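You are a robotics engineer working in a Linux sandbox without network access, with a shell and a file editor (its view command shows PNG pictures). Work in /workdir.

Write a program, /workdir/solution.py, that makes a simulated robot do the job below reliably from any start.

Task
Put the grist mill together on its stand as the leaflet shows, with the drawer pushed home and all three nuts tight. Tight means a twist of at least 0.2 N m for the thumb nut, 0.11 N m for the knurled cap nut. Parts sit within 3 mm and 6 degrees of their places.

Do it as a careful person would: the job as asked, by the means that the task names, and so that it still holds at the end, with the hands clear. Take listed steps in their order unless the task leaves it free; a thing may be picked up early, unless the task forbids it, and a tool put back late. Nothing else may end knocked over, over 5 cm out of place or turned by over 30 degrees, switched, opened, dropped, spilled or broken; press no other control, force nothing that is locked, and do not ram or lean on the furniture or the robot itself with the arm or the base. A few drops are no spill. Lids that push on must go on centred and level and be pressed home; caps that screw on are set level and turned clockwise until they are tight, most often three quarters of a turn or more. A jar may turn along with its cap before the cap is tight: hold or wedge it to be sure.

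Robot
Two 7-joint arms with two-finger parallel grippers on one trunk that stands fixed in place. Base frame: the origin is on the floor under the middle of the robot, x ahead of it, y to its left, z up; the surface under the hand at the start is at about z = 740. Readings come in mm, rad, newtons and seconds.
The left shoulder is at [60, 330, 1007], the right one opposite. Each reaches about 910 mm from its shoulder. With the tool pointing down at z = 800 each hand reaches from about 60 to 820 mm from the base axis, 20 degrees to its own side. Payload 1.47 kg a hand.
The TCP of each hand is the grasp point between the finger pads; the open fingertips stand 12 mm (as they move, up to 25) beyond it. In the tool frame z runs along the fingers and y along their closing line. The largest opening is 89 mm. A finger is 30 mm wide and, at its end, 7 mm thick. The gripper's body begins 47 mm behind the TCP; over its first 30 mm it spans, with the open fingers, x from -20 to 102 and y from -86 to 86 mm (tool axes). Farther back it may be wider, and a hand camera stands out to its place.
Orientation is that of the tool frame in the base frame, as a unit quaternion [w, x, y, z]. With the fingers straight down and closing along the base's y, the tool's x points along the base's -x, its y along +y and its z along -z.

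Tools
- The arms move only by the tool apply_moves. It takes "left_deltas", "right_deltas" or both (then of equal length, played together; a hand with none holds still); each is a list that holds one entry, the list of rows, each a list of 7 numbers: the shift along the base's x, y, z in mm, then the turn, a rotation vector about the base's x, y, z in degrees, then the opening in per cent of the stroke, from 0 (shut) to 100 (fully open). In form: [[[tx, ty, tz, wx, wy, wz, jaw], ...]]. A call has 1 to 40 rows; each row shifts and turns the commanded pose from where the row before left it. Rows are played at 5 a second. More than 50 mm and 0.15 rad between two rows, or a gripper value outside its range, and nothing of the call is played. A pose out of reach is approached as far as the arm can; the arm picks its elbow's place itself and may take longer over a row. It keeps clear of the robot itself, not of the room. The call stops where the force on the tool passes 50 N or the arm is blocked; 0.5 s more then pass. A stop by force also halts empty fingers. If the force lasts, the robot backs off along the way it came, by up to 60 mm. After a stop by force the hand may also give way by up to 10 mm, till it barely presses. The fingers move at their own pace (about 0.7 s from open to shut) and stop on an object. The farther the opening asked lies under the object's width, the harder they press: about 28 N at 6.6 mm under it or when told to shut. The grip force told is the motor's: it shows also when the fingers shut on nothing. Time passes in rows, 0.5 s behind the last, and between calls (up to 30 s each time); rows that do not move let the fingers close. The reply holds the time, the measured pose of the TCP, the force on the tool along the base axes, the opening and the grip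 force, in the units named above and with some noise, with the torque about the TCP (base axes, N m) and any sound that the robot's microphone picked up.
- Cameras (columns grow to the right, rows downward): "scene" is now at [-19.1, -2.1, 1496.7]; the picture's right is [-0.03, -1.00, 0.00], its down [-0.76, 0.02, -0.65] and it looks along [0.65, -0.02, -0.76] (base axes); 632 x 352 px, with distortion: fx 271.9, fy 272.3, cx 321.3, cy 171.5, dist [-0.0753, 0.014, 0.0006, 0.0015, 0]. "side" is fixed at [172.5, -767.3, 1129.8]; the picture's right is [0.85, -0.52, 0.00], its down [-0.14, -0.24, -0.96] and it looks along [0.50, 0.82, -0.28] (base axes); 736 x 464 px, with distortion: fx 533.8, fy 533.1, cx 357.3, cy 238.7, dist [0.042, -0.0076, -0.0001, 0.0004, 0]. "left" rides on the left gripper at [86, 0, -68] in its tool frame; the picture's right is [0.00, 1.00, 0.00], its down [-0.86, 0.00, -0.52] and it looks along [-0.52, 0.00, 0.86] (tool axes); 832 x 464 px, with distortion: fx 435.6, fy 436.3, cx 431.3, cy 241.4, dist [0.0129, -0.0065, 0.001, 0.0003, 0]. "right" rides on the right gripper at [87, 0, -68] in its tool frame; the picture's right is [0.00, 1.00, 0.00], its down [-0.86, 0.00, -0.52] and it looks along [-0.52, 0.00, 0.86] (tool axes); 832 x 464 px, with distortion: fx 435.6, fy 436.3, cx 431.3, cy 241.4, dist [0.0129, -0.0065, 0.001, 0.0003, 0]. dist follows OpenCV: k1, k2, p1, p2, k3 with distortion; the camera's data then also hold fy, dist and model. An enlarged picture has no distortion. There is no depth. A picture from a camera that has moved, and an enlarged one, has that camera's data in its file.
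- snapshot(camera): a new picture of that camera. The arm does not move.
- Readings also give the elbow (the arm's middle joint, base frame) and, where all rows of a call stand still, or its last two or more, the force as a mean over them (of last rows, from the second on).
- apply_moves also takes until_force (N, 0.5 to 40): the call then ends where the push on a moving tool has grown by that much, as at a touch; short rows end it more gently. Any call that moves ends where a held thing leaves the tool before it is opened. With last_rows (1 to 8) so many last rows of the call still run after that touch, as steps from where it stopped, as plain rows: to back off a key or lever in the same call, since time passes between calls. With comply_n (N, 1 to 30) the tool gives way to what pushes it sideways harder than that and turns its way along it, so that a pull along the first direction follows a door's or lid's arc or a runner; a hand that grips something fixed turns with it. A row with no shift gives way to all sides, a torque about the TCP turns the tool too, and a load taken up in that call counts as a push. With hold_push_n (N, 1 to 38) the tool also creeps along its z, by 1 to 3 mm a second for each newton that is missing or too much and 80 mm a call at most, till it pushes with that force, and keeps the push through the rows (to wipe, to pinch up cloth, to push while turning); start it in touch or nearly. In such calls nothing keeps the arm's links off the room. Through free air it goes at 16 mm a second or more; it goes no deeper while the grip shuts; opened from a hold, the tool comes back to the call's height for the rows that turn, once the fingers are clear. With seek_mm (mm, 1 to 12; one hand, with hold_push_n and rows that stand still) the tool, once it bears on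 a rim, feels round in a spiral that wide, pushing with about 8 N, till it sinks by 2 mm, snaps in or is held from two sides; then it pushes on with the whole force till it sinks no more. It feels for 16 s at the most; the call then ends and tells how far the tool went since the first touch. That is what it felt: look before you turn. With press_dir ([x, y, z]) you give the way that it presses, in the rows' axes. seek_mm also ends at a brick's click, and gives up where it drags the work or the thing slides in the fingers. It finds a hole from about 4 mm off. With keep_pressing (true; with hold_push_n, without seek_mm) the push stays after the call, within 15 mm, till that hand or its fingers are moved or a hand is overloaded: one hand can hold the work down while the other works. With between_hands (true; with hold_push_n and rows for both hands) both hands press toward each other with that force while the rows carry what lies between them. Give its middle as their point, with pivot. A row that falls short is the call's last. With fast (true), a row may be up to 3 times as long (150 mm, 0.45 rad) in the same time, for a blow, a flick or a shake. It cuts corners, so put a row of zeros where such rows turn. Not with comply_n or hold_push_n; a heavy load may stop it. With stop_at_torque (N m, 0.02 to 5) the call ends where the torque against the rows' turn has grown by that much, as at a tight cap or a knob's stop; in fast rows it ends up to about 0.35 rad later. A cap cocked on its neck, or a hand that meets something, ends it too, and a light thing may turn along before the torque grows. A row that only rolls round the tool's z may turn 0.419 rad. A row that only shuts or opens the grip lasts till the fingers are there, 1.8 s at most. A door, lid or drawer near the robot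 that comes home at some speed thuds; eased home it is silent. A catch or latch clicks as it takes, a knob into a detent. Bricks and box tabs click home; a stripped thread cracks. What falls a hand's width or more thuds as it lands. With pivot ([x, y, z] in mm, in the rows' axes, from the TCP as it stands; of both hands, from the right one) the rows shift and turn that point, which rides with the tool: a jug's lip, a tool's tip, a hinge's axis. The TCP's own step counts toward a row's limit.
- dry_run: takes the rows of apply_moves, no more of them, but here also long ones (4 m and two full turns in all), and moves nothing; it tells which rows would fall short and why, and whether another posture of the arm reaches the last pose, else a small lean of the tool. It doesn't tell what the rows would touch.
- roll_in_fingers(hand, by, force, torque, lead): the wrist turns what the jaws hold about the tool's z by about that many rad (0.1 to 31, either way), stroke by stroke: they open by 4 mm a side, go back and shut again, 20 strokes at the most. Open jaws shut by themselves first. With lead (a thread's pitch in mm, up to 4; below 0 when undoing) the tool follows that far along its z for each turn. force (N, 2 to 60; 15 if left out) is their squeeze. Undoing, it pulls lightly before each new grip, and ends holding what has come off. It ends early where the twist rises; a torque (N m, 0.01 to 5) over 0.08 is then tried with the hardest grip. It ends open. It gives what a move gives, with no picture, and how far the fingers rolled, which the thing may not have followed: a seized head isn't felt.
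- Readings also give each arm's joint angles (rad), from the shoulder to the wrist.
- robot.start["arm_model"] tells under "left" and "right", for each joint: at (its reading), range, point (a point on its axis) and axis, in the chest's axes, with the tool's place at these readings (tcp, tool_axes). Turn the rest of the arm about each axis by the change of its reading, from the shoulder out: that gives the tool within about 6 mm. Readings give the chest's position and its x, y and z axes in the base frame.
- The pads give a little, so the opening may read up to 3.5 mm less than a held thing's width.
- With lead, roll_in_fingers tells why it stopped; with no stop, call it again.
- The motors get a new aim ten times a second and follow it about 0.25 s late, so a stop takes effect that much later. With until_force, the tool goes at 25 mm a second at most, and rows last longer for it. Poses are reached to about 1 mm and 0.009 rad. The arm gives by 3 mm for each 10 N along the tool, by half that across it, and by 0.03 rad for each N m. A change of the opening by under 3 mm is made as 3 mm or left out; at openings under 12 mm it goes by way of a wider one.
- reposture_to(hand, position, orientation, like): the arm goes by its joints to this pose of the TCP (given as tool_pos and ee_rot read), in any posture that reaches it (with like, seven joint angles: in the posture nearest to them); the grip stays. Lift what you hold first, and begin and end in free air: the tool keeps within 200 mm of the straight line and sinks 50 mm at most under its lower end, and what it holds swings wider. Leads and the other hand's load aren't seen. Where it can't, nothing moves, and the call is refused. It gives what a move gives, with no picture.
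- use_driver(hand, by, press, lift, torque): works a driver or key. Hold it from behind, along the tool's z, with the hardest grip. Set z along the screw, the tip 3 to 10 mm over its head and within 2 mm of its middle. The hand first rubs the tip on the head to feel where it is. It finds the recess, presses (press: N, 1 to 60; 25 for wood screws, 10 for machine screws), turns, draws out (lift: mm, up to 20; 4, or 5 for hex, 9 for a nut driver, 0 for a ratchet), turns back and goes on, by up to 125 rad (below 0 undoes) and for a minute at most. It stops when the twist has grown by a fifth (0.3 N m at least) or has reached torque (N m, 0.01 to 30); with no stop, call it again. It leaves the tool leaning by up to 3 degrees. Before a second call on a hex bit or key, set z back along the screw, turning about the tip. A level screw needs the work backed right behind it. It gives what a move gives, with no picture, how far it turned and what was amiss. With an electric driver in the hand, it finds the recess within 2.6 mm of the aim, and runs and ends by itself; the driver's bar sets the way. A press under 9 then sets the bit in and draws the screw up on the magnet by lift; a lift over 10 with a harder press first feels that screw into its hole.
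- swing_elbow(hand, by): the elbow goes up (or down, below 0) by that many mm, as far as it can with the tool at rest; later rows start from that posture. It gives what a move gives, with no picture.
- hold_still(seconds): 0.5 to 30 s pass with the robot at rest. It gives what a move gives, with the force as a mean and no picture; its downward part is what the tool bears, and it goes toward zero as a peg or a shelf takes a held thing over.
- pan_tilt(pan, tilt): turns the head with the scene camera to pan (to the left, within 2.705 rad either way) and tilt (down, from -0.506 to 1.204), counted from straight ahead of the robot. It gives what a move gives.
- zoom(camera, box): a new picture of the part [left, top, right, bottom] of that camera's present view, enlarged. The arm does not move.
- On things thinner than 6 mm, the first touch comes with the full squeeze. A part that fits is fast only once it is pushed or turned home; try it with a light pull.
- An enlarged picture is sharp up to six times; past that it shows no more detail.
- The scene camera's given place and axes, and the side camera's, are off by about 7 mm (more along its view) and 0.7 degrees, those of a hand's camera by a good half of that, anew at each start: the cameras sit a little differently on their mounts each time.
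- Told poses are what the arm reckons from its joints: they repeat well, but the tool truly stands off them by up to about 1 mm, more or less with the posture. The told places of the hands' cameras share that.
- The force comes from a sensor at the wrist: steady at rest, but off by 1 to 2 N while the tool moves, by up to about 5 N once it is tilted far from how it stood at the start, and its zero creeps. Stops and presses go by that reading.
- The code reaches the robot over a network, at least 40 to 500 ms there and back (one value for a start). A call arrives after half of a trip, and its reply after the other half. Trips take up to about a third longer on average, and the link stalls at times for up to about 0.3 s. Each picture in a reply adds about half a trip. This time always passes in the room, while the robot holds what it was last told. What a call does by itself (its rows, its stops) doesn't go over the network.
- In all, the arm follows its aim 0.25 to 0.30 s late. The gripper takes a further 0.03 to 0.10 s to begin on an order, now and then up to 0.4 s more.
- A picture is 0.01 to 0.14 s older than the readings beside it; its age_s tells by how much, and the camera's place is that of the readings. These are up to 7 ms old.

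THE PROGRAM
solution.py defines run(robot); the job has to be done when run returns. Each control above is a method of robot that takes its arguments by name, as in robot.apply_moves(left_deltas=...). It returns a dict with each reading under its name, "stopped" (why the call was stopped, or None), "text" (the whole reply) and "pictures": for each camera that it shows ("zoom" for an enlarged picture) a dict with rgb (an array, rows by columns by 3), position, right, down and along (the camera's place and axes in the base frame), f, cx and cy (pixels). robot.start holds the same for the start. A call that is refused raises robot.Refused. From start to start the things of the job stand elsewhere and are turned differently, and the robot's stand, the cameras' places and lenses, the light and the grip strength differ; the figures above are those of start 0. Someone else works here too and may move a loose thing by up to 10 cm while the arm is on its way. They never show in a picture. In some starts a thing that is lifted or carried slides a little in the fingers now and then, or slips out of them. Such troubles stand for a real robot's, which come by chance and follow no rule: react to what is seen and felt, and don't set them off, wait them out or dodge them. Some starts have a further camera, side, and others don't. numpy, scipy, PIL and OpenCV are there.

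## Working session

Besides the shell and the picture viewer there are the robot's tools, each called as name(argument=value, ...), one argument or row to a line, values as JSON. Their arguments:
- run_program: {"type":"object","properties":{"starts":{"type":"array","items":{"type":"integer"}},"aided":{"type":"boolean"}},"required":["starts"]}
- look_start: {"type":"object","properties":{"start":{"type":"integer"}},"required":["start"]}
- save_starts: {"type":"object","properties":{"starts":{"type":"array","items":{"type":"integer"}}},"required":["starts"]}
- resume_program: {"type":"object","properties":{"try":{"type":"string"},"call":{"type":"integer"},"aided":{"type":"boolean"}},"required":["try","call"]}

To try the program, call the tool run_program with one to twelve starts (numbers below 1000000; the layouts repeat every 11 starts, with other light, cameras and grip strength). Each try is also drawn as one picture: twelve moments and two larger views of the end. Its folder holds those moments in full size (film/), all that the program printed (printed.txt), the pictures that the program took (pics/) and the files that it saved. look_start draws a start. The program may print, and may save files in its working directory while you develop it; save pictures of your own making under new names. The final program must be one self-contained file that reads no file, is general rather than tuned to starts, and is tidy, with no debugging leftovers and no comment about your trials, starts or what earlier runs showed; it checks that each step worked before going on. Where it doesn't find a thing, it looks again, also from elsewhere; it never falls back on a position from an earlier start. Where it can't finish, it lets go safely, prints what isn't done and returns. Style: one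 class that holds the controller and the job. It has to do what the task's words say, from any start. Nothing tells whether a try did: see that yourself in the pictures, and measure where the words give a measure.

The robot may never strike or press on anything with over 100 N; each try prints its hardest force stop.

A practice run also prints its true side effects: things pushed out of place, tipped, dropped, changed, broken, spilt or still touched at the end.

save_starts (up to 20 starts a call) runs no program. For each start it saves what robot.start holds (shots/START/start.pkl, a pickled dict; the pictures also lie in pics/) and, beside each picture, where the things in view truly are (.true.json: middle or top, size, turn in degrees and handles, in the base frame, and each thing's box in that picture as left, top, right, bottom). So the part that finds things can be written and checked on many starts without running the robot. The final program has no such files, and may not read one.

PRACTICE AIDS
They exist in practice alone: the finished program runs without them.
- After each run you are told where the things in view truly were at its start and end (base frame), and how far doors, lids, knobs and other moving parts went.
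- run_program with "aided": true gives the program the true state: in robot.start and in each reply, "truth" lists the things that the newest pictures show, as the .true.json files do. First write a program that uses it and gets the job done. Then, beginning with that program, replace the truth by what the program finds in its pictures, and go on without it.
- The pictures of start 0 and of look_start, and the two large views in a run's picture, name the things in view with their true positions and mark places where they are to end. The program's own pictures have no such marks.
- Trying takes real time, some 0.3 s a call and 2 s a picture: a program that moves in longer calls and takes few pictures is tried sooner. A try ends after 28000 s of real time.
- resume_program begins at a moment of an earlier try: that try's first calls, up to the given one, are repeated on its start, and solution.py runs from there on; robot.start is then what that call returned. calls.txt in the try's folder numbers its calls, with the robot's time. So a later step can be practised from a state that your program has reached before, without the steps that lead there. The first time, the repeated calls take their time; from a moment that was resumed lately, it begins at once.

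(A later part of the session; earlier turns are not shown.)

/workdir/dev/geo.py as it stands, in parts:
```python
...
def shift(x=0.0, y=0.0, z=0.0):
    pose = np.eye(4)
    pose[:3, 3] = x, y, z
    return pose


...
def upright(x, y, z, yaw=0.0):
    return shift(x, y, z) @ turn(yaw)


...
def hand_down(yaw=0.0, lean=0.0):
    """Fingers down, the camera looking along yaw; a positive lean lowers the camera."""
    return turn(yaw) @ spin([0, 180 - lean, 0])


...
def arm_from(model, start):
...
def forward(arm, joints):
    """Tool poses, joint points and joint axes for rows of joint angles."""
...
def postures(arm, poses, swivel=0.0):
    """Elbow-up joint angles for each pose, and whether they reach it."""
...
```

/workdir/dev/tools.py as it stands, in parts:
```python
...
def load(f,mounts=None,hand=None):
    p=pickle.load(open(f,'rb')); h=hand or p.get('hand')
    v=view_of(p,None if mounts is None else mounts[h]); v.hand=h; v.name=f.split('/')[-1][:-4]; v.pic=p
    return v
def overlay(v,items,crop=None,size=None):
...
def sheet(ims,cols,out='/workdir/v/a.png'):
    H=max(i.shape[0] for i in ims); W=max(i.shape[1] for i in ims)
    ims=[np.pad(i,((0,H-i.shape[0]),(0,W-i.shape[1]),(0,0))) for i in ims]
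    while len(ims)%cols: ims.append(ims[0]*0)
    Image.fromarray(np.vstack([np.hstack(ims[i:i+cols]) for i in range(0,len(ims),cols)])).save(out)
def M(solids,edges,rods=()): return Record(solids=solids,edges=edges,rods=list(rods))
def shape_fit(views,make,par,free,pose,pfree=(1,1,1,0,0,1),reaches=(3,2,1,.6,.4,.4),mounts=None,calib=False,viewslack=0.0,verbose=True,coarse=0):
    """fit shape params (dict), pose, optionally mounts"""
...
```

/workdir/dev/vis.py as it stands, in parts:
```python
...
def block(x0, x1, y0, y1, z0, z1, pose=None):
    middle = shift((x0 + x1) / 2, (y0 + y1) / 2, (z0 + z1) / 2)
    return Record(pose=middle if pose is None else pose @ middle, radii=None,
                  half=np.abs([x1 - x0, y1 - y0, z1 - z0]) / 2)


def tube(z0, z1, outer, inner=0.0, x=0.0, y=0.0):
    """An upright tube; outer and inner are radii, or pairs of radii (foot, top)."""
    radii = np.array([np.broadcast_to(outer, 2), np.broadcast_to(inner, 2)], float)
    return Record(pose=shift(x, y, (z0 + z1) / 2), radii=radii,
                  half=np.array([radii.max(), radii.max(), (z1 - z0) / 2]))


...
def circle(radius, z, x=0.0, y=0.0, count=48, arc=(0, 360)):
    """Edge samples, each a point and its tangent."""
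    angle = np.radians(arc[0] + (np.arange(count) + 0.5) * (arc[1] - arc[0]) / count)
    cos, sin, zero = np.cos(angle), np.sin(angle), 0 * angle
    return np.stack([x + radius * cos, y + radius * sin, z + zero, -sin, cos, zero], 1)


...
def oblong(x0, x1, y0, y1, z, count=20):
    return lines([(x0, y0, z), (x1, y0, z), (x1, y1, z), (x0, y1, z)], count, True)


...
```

```bash
cd /workdir; cat > /tmp/s.py <<'E'
exec(open('/workdir/dev/tools.py').read())
ims=[np.rot90(load('runs/007_start%d/sv_%s.pkl'%(s,n)).rgb,0) for s,n in((2,'right2'),(2,'right1'),(5,'right3'),(7,'left2'),(4,'left0'),(8,'right0'))]
sheet(ims,2)
E
python3 /tmp/s.py; (time python3 dev/m1.py) 2>&1 | tail -12 | cut -c1-600; python3 /tmp/s.py
```

```text
  pose [627.75 -30.13 742.47] yaw 0.20 tilt [-0. -0.] inl 0.55 med 0.74 {}
  pose [628.04 -30.27 741.85] yaw -0.01 tilt [-0.  0.] inl 0.79 med 0.29 {'fx': 54.55, 'bx': 54.34, 'hy': 82.67, 'und': 47.92, 'hr': 5.38, 'hd': 19.67, 'bz': 64.22, 'sx': 67.28, 'sy': 81.37, 'sz': 5.93, 'px': 51.98, 'py': 80.07, 'slot': 44.0, 'floor': 4.86, 'tip': 170.12, 'st': 66.7}
  pose [628.75 -29.42 741.46] yaw -0.02 tilt [ 0. -0.] inl 0.71 med 0.39 {'fx': 54.18, 'bx': 53.86, 'hy': 82.02, 'und': 48.01, 'hr': 5.35, 'hd': 19.52, 'bo': 11.4, 'bi': 9.12, 'bz': 64.13, 'sx': 68.12, 'sy': 81.4, 'sz': 7.56, 'px': 51.62, 'py': 79.49, 'slot': 43.38, 'floor': 4.86, 'tipr': 2.93, 'tip': 169.17, 'st': 66.12, 'sr': 3.9}
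  slack [[-0.39, -0.22, -0.12], [0.11, 0.06, 0.04], [-0.05, 0.17, -0.03], [0.13, -0.03, 0.04], [0.03, 0.12, 0.02], [-0.1, -0.09, -0.16], [-0.12, -0.06, -0.03], [0.1, 0.08, 0.05], [0.04, 0.11, 0.03], [0.02, 0.02, 0.0], [0.05, 0.02, 0.01], [0.1, 0.07, 0.09], [0.05, 0.05, 0.04], [-0.05, 0.08, -0.01], [0.08, -0.07, 0.04], [-0.06, -0.06, -0.1], [-0.01, -0.07, -0.02], [0.02, 0.03, 0.04], [-0.08, -0.01, -0.01], [0.09, 0.01, 0.08], [0.1, 0.01, 0.03], [-0.03, -0.14, -0.04], [-0.02, -0.05, 0.02]]
left [-0.29 -1.26  8.89] [0.12 0.19 0.25]
right [-0.35  2.23 -3.46] [-0.15 -0.15 -0.14]

real	0m20.578s
user	0m24.860s
sys	0m0.541s
```

View /workdir/v/a.png

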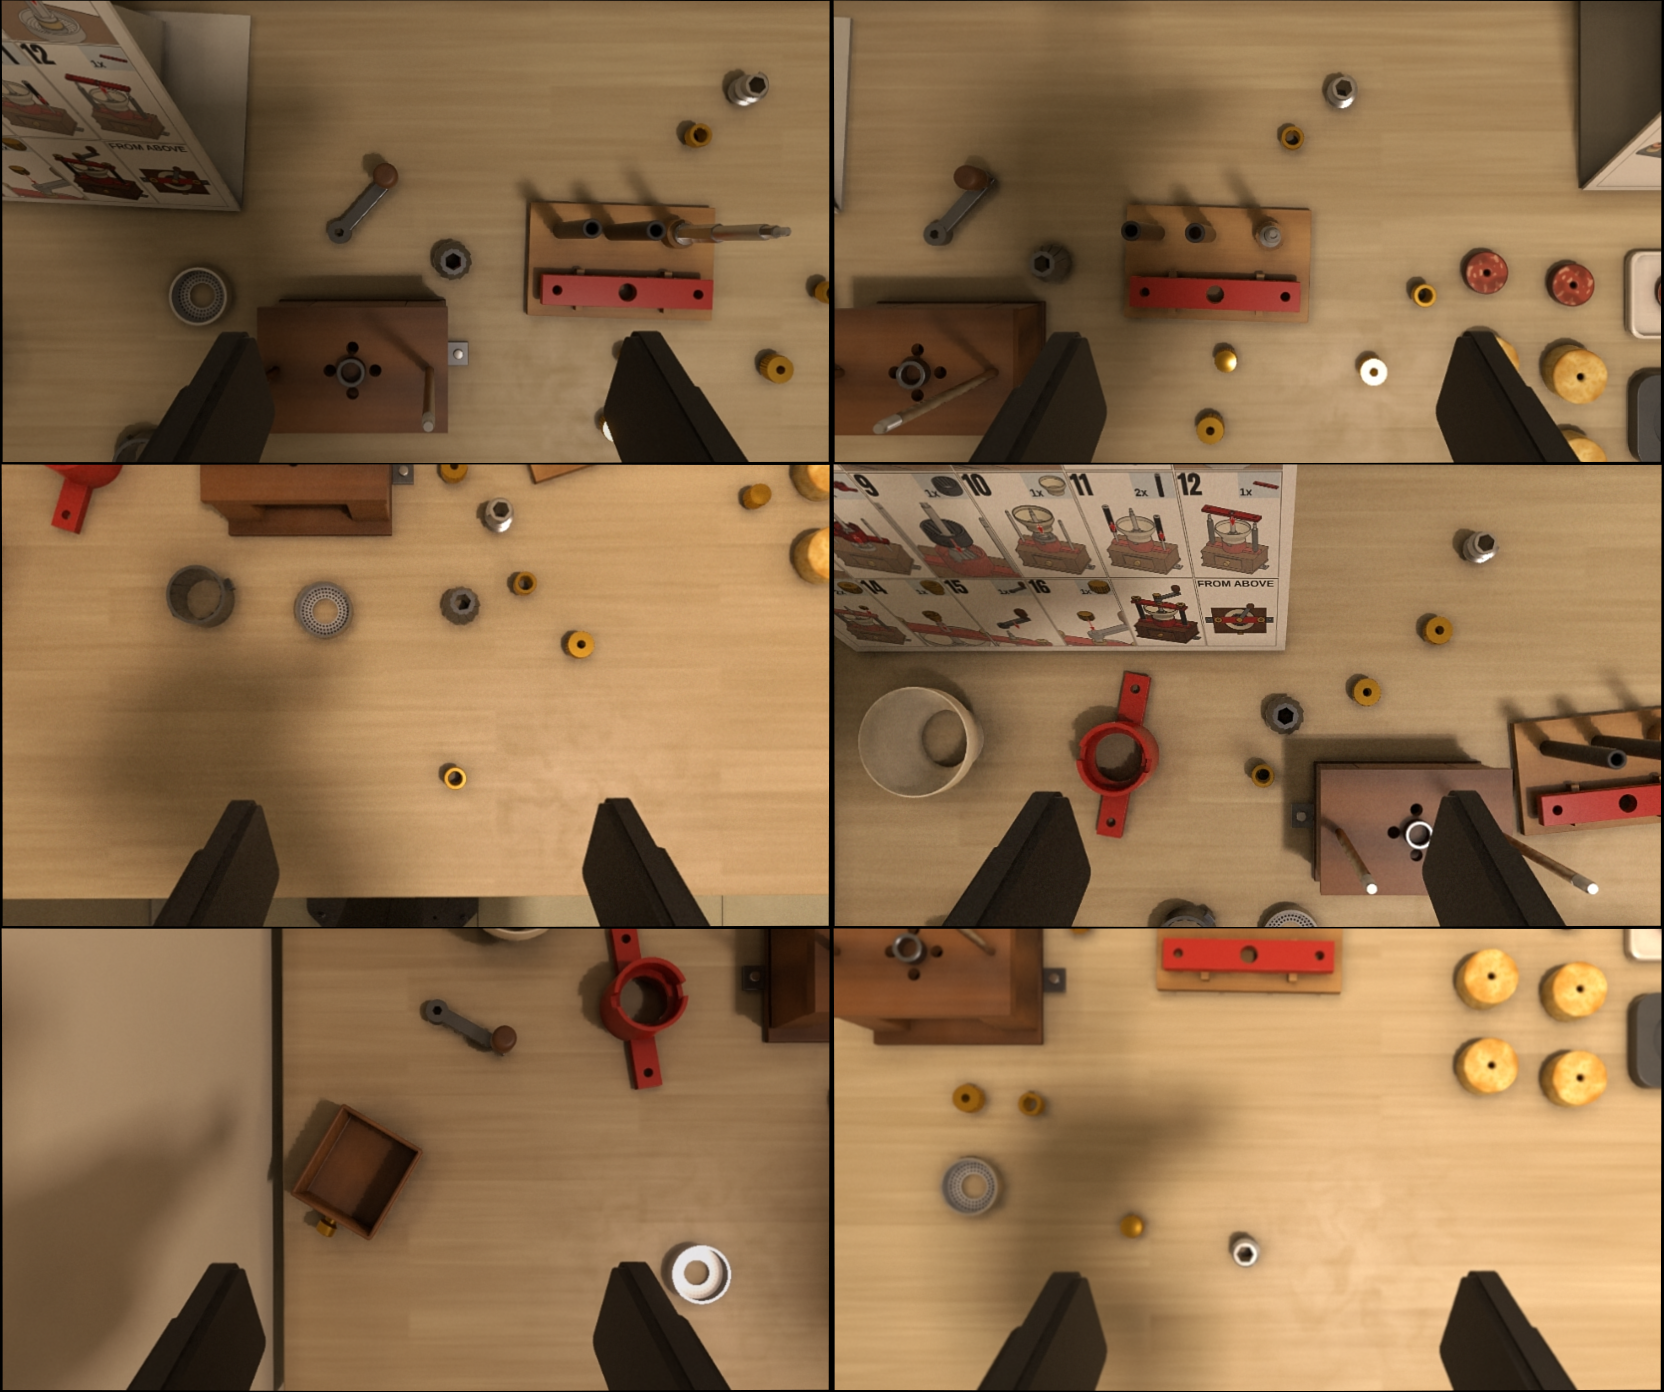

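```bash
cd /workdir; cat runs/007_start10/printed.txt; cat runs/007_start10/calls.txt | tr '\n' ';'; cat > /tmp/r.py <<'E'
exec(open('/workdir/dev/tools.py').read())
for st in (4,10,0,2):
    s=pickle.load(open('shots/%d/start.pkl'%st,'rb'))
    a=arm_from(s['arm_model']['left'],s); q0=np.array(s['left_joint angles'])
    print('start',st)
    for xy in [(400,330),(400,330),(700,330),(700,100),(400,100),(400,330)]:
        q,ok=postures(a,shift(*xy,1070)@hand_down(180,-31)); q=q[0]
        Q=np.linspace(q0,q,9); T,P,A=forward(a,Q)
        print(xy,q,'elbow y',P[:,3,1].round(),'end elbow',P[-1,3].round(),'axis',A[-1,3], 'wrist',P[-1,4].round()); q0=q
E
python3 /tmp/r.py; ls runs/007_start4/film
```

```text
{'left': [366.5, 138.1, 1158.5], 'right': [326.2, -217.4, 1139.8]}
stopped (left hand): the arm was blocked; the commanded pose is now the measured one
stopped (left hand): the arm was blocked (forearm on something outside); the commanded pose is now the measured one
stopped (left hand): the arm was blocked (forearm on something outside); the commanded pose is now the measured one
stopped (left hand): the arm was blocked (forearm on something outside); the commanded pose is now the measured one
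1 1.9 s reposture_to;2 5.7 s reposture_to;3 7.0 s reposture_to;4 7.3 s snapshot;5 10.6 s reposture_to;6 10.8 s snapshot;7 12.5 s reposture_to;8 12.8 s snapshot;9 15.8 s reposture_to;10 16.1 s snapshot;11 17.6 s reposture_to;12 18.6 s reposture_to;13 18.9 s snapshot;14 21.4 s reposture_to;15 21.6 s snapshot;16 23.3 s reposture_to;17 23.6 s snapshot;18 26.5 s reposture_to;19 26.7 s snapshot;20 28.9 s reposture_to;start 4
(400, 330) [ 0.   -0.93 -0.    2.67 -0.    0.86  0.  ] elbow y [337. 352. 363. 369. 370. 367. 359. 347. 330.] end elbow [-143.  330. 1225.] axis [0. 1. 0.] wrist [ 208.  330. 1242.]
(400, 330) [ 0.   -0.93 -0.    2.67 -0.    0.86  0.  ] elbow y [330. 330. 330. 330. 330. 330. 330. 330. 330.] end elbow [-143.  330. 1225.] axis [0. 1. 0.] wrist [ 208.  330. 1242.]
(700, 330) [-0.    0.16  0.    1.76 -0.    0.68  0.  ] elbow y [330. 330. 330. 330. 330. 330. 330. 330. 330.] end elbow [ 159.  330. 1288.] axis [ 0.  1. -0.] wrist [ 508.  330. 1242.]
(700, 100) [ 0.42  0.33 -0.03  1.52 -0.26  0.8   0.53] elbow y [330. 325. 319. 312. 305. 298. 290. 281. 273.] end elbow [ 193.  273. 1267.] axis [0.38 0.92 0.01] wrist [ 517.  139. 1248.]
(400, 100) [ 0.74 -0.55  0.01  2.41 -0.45  0.92  0.97] elbow y [273. 280. 290. 304. 319. 337. 357. 379. 402.] end elbow [ -19.  402. 1285.] axis [0.68 0.73 0.01] wrist [ 236.  163. 1259.]
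(400, 330) [ 0.   -0.93 -0.    2.67 -0.    0.86  0.  ] elbow y [402. 403. 400. 395. 387. 377. 364. 348. 330.] end elbow [-143.  330. 1225.] axis [0. 1. 0.] wrist [ 208.  330. 1242.]
start 10
(400, 330) [ 0.   -0.93  0.    2.67 -0.    0.86  0.  ] elbow y [368. 377. 382. 383. 380. 373. 362. 348. 330.] end elbow [-143.  330. 1225.] axis [0. 1. 0.] wrist [ 208.  330. 1242.]
(400, 330) [ 0.   -0.93  0.    2.67 -0.    0.86  0.  ] elbow y [330. 330. 330. 330. 330. 330. 330. 330. 330.] end elbow [-143.  330. 1225.] axis [0. 1. 0.] wrist [ 208.  330. 1242.]
(700, 330) [-0.    0.16 -0.    1.76 -0.    0.68  0.  ] elbow y [330. 330. 330. 330. 330. 330. 330. 330. 330.] end elbow [ 159.  330. 1288.] axis [0. 1. 0.] wrist [ 508.  330. 1242.]
(700, 100) [ 0.42  0.33 -0.03  1.52 -0.26  0.8   0.53] elbow y [330. 325. 319. 312. 305. 298. 290. 281. 273.] end elbow [ 193.  273. 1267.] axis [0.38 0.92 0.01] wrist [ 517.  139. 1248.]
(400, 100) [ 0.74 -0.55  0.01  2.41 -0.45  0.92  0.97] elbow y [273. 280. 290. 304. 319. 337. 357. 379. 402.] end elbow [ -19.  402. 1285.] axis [0.68 0.73 0.01] wrist [ 236.  163. 1259.]
(400, 330) [ 0.   -0.93  0.    2.67 -0.    0.86  0.  ] elbow y [402. 403. 400. 395. 387. 377. 364. 348. 330.] end elbow [-143.  330. 1225.] axis [0. 1. 0.] wrist [ 208.  330. 1242.]
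start 0
(400, 330) [ 0.   -0.93  0.    2.67 -0.    0.86  0.  ] elbow y [418. 422. 423. 419. 410. 396. 378. 356. 330.] end elbow [-143.  330. 1225.] axis [0. 1. 0.] wrist [ 208.  330. 1242.]
(400, 330) [ 0.   -0.93  0.    2.67 -0.    0.86  0.  ] elbow y [330. 330. 330. 330. 330. 330. 330. 330. 330.] end elbow [-143.  330. 1225.] axis [0. 1. 0.] wrist [ 208.  330. 1242.]
(700, 330) [ 0.    0.16  0.    1.76 -0.    0.68  0.  ] elbow y [330. 330. 330. 330. 330. 330. 330. 330. 330.] end elbow [ 159.  330. 1288.] axis [0. 1. 0.] wrist [ 508.  330. 1242.]
(700, 100) [ 0.42  0.33 -0.03  1.52 -0.26  0.8   0.53] elbow y [330. 325. 319. 312. 305. 298. 290. 281. 273.] end elbow [ 193.  273. 1267.] axis [0.38 0.92 0.01] wrist [ 517.  138. 1248.]
(400, 100) [ 0.74 -0.55  0.01  2.41 -0.45  0.92  0.97] elbow y [273. 280. 290. 304. 319. 337. 357. 379. 402.] end elbow [ -19.  402. 1285.] axis [0.68 0.73 0.01] wrist [ 236.  163. 1259.]
(400, 330) [ 0.   -0.93  0.    2.67 -0.    0.86  0.  ] elbow y [402. 403. 400. 395. 387. 377. 364. 348. 330.] end elbow [-143.  330. 1225.] axis [0. 1. 0.] wrist [ 208.  330. 1242.]
start 2
(400, 330) [-0.   -0.93 -0.    2.67 -0.    0.86 -0.  ] elbow y [353. 364. 371. 374. 373. 368. 359. 346. 330.] end elbow [-143.  330. 1225.] axis [-0.  1. -0.] wrist [ 208.  330. 1242.]
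(400, 330) [-0.   -0.93 -0.    2.67 -0.    0.86 -0.  ] elbow y [330. 330. 330. 330. 330. 330. 330. 330. 330.] end elbow [-143.  330. 1225.] axis [-0.  1. -0.] wrist [ 208.  330. 1242.]
(700, 330) [-0.    0.16 -0.    1.76  0.    0.68 -0.  ] elbow y [330. 330. 330. 330. 330. 330. 330. 330. 330.] end elbow [ 159.  330. 1288.] axis [-0.  1.  0.] wrist [ 508.  330. 1242.]
(700, 100) [ 0.42  0.33 -0.03  1.52 -0.26  0.8   0.53] elbow y [330. 325. 319. 312. 305. 298. 290. 281. 272.] end elbow [ 193.  272. 1267.] axis [0.38 0.92 0.01] wrist [ 517.  139. 1248.]
(400, 100) [ 0.74 -0.55  0.01  2.41 -0.45  0.92  0.97] elbow y [272. 280. 290. 303. 319. 337. 357. 379. 402.] end elbow [ -20.  402. 1285.] axis [0.68 0.73 0.01] wrist [ 236.  163. 1259.]
(400, 330) [-0.   -0.93 -0.    2.67 -0.    0.86 -0.  ] elbow y [402. 402. 400. 395. 387. 376. 363. 348. 330.] end elbow [-143.  330. 1225.] axis [-0.  1. -0.] wrist [ 208.  330. 1242.]
00_0s.png
01_7s.png
02_7s.png
03_14s.png
04_14s.png
05_19s.png
06_19s.png
07_26s.png
08_26s.png
09_32s.png
10_32s.png
11_32s.png
```

View /workdir/runs/007_start4/film.png

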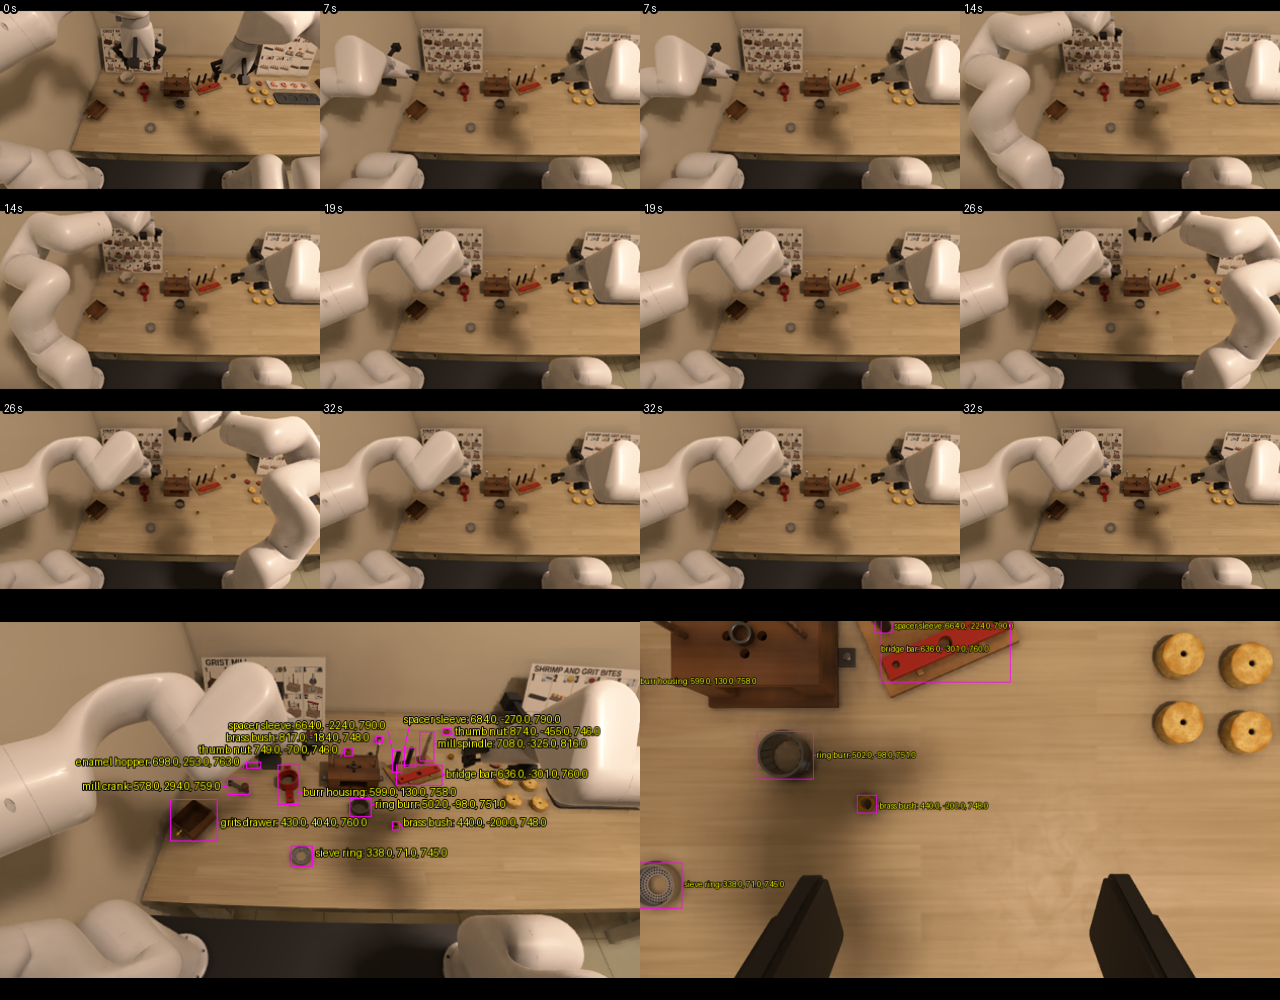

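```bash
cd /workdir; cat > /tmp/rack.py <<'E'
exec(open('/workdir/dev/tools.py').read())
_,_,mm=pickle.load(open('dev/cal0.pkl','rb'))
V=[load(f,mm,'right') for f in ('runs/006_start0/rack1.pkl','runs/006_start0/rack2.pkl','runs/004_start0/bar_top.pkl','runs/004_start0/bar_side.pkl','runs/007_start0/sv_right1.pkl','runs/007_start0/sv_right2.pkl')]
def rack(p):
    return M([block(p.x0,p.x1,p.y0,p.y1,0,8),block(-80,80,-14,14,16,24),tube(8,92,8,0,p.a,p.b),tube(8,92,8,0,p.c,p.b)],[oblong(p.x0,p.x1,p.y0,p.y1,8),oblong(-80,80,-14,14,24),circle(8.4,24),circle(8,92,p.a,p.b),circle(8,92,p.c,p.b),circle(10,27,p.s,p.t)],[(8,10,90,p.a,p.b),(8,10,90,p.c,p.b),(6,76,124,p.s,p.t)])
pose,par,_=shape_fit(V,rack,dict(x0=-90,x1=90,y0=-30,y1=78,a=-60,c=-10,b=56,s=50,t=56),'x0 x1 y0 y1 a b c s t'.split(),upright(671,-301,740,-84),pfree=(1,1,0,0,0,1),mounts=mm,reaches=(4,3,2,1,.7),viewslack=.2)
sheet([overlay(v,[(rack(Record(**par)),pose)],crop=600) for v in V],3)
E
python3 /tmp/rack.py; python3 dev/m2.py 2>&1 | awk 'NF' | cut -c1-330
```

```text
  pose [ 671.61 -300.55  740.  ] yaw -84.28 tilt [0. 0.] inl 0.82 med 0.41 {'x0': -89.76, 'x1': 89.78, 'y0': -27.91, 'y1': 82.61, 'a': -59.88, 'b': 55.66, 'c': -9.99, 's': 50.08, 't': 56.13}
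sieve
  pose [719.76 437.88 740.  ] yaw 0.00 tilt [-0. -0.] inl 0.85 med 0.22 {'o': 28.09, 'i': 25.48, 'h': 10.43, 'f': 2.63, 'b': 12.66}
bush
  pose [ 494.69 -315.74  740.  ] yaw 0.00 tilt [-0. -0.] inl 0.81 med 0.25 {'o': 10.93, 't': 10.35, 'c': 7.32, 'b': 5.91, 'h': 16.02, 's': 7.91, 'k': 7.83}
nut
  pose [538.16 -87.31 740.  ] yaw -0.00 tilt [-0. -0.] inl 0.78 med 0.43 {'o': 13.4, 't': 12.71, 'b': 4.11, 'h': 13.04, 's': 3.79, 'k': 9.98}
cap
  pose [ 493.73 -225.48  740.  ] yaw 0.00 tilt [-0.  0.] inl 0.74 med 0.21 {'o': 11.0, 't': 10.22, 'h': 13.72, 's': 3.55, 'k': 7.87}
cone
  pose [ 554.22 -318.6   740.  ] yaw -1.60 tilt [ 0. -0.] inl 0.53 med 0.27 {'af': 14.42, 'h': 22.04, 't': 11.81, 'o': 17.94, 's': 8.42}
worm
  pose [482.14 -73.45 740.  ] yaw 37.77 tilt [0. 0.] inl 0.72 med 0.29 {'af': 14.45, 'h': 23.65, 't': 10.5, 'o': 13.88, 's': 16.53}
ring
  pose [455.55 190.35 740.  ] yaw 7.65 tilt [-0. -0.] inl 0.69 med 0.50 {'o': 28.43, 'i': 24.89, 'h': 22.02, 'w': 5.42, 'l': 33.0, 'z0': 5.87, 'z1': 12.21}
hopper
  pose [693.1  265.03 740.  ] yaw 0.00 tilt [-0. -0.] inl 0.72 med 0.36 {'o': 49.03, 'i': 47.37, 'h': 47.06, 's': 35.79, 'n': 9.97, 'k': 32.07, 'b': 29.14}
housing
  pose [681.55 131.08 740.  ] yaw 6.24 tilt [-0. -0.] inl 0.60 med 0.58 {'o': 33.39, 'i': 28.71, 'h': 35.84, 'b': 22.88, 'lz': 23.02, 'w': 11.98, 'l': 79.54, 't': 7.02, 'hr': 4.18, 'hd': 66.06, 'nw': 6.57, 'nz': 25.86}
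bar
  pose [ 671.19 -300.74  756.  ] yaw -84.28 tilt [ 0. -0.] inl 0.88 med 0.35 {'l': 79.8, 'w': 13.88, 't': 7.55, 'c': 8.39, 'hr': 4.53, 'hd': 65.97}
sleeve
  pose [ 726.17 -285.14  748.  ] yaw -0.00 tilt [0. 0.] inl 0.80 med 0.37 {'o': 7.96, 'b': 4.5, 'c': 5.33, 'h': 83.54}
spindle
  pose [ 732.26 -344.83  748.  ] yaw 65.65 tilt [0. 0.] inl 0.85 med 0.23 {'cr': 10.0, 'c0': 15.0, 'c1': 19.0, 'z1': 67.01, 'z2': 116.6, 'z3': 126.39, 'h': 135.91, 'af': 14.05, 'af2': 8.06, 'r': 5.98, 'th': 2.95, 'tr': 1.98}
crank
  pose [462.35  48.38 740.  ] yaw 78.83 tilt [0. 0.] inl 0.76 med 0.31 {'o': 11.02, 'h': 9.05, 'af': 8.27, 'ph': 29.73, 'w': 7.02, 'l': 76.59, 'z0': 1.55, 'z1': 6.98, 'd': 70.15, 'kr': 11.36, 'k0': 23.01, 'k1': 32.14}
drawer
  pose [569.19 255.5  740.  ] yaw -69.73 tilt [ 0. -0.] inl 0.66 med 0.42 {'l': 47.54, 'w': 42.1, 'h': 39.61, 't': 2.84, 't2': 3.56, 'kz': 22.06, 'kr': 8.87, 'k0': 9.12, 'k1': 17.43}
```

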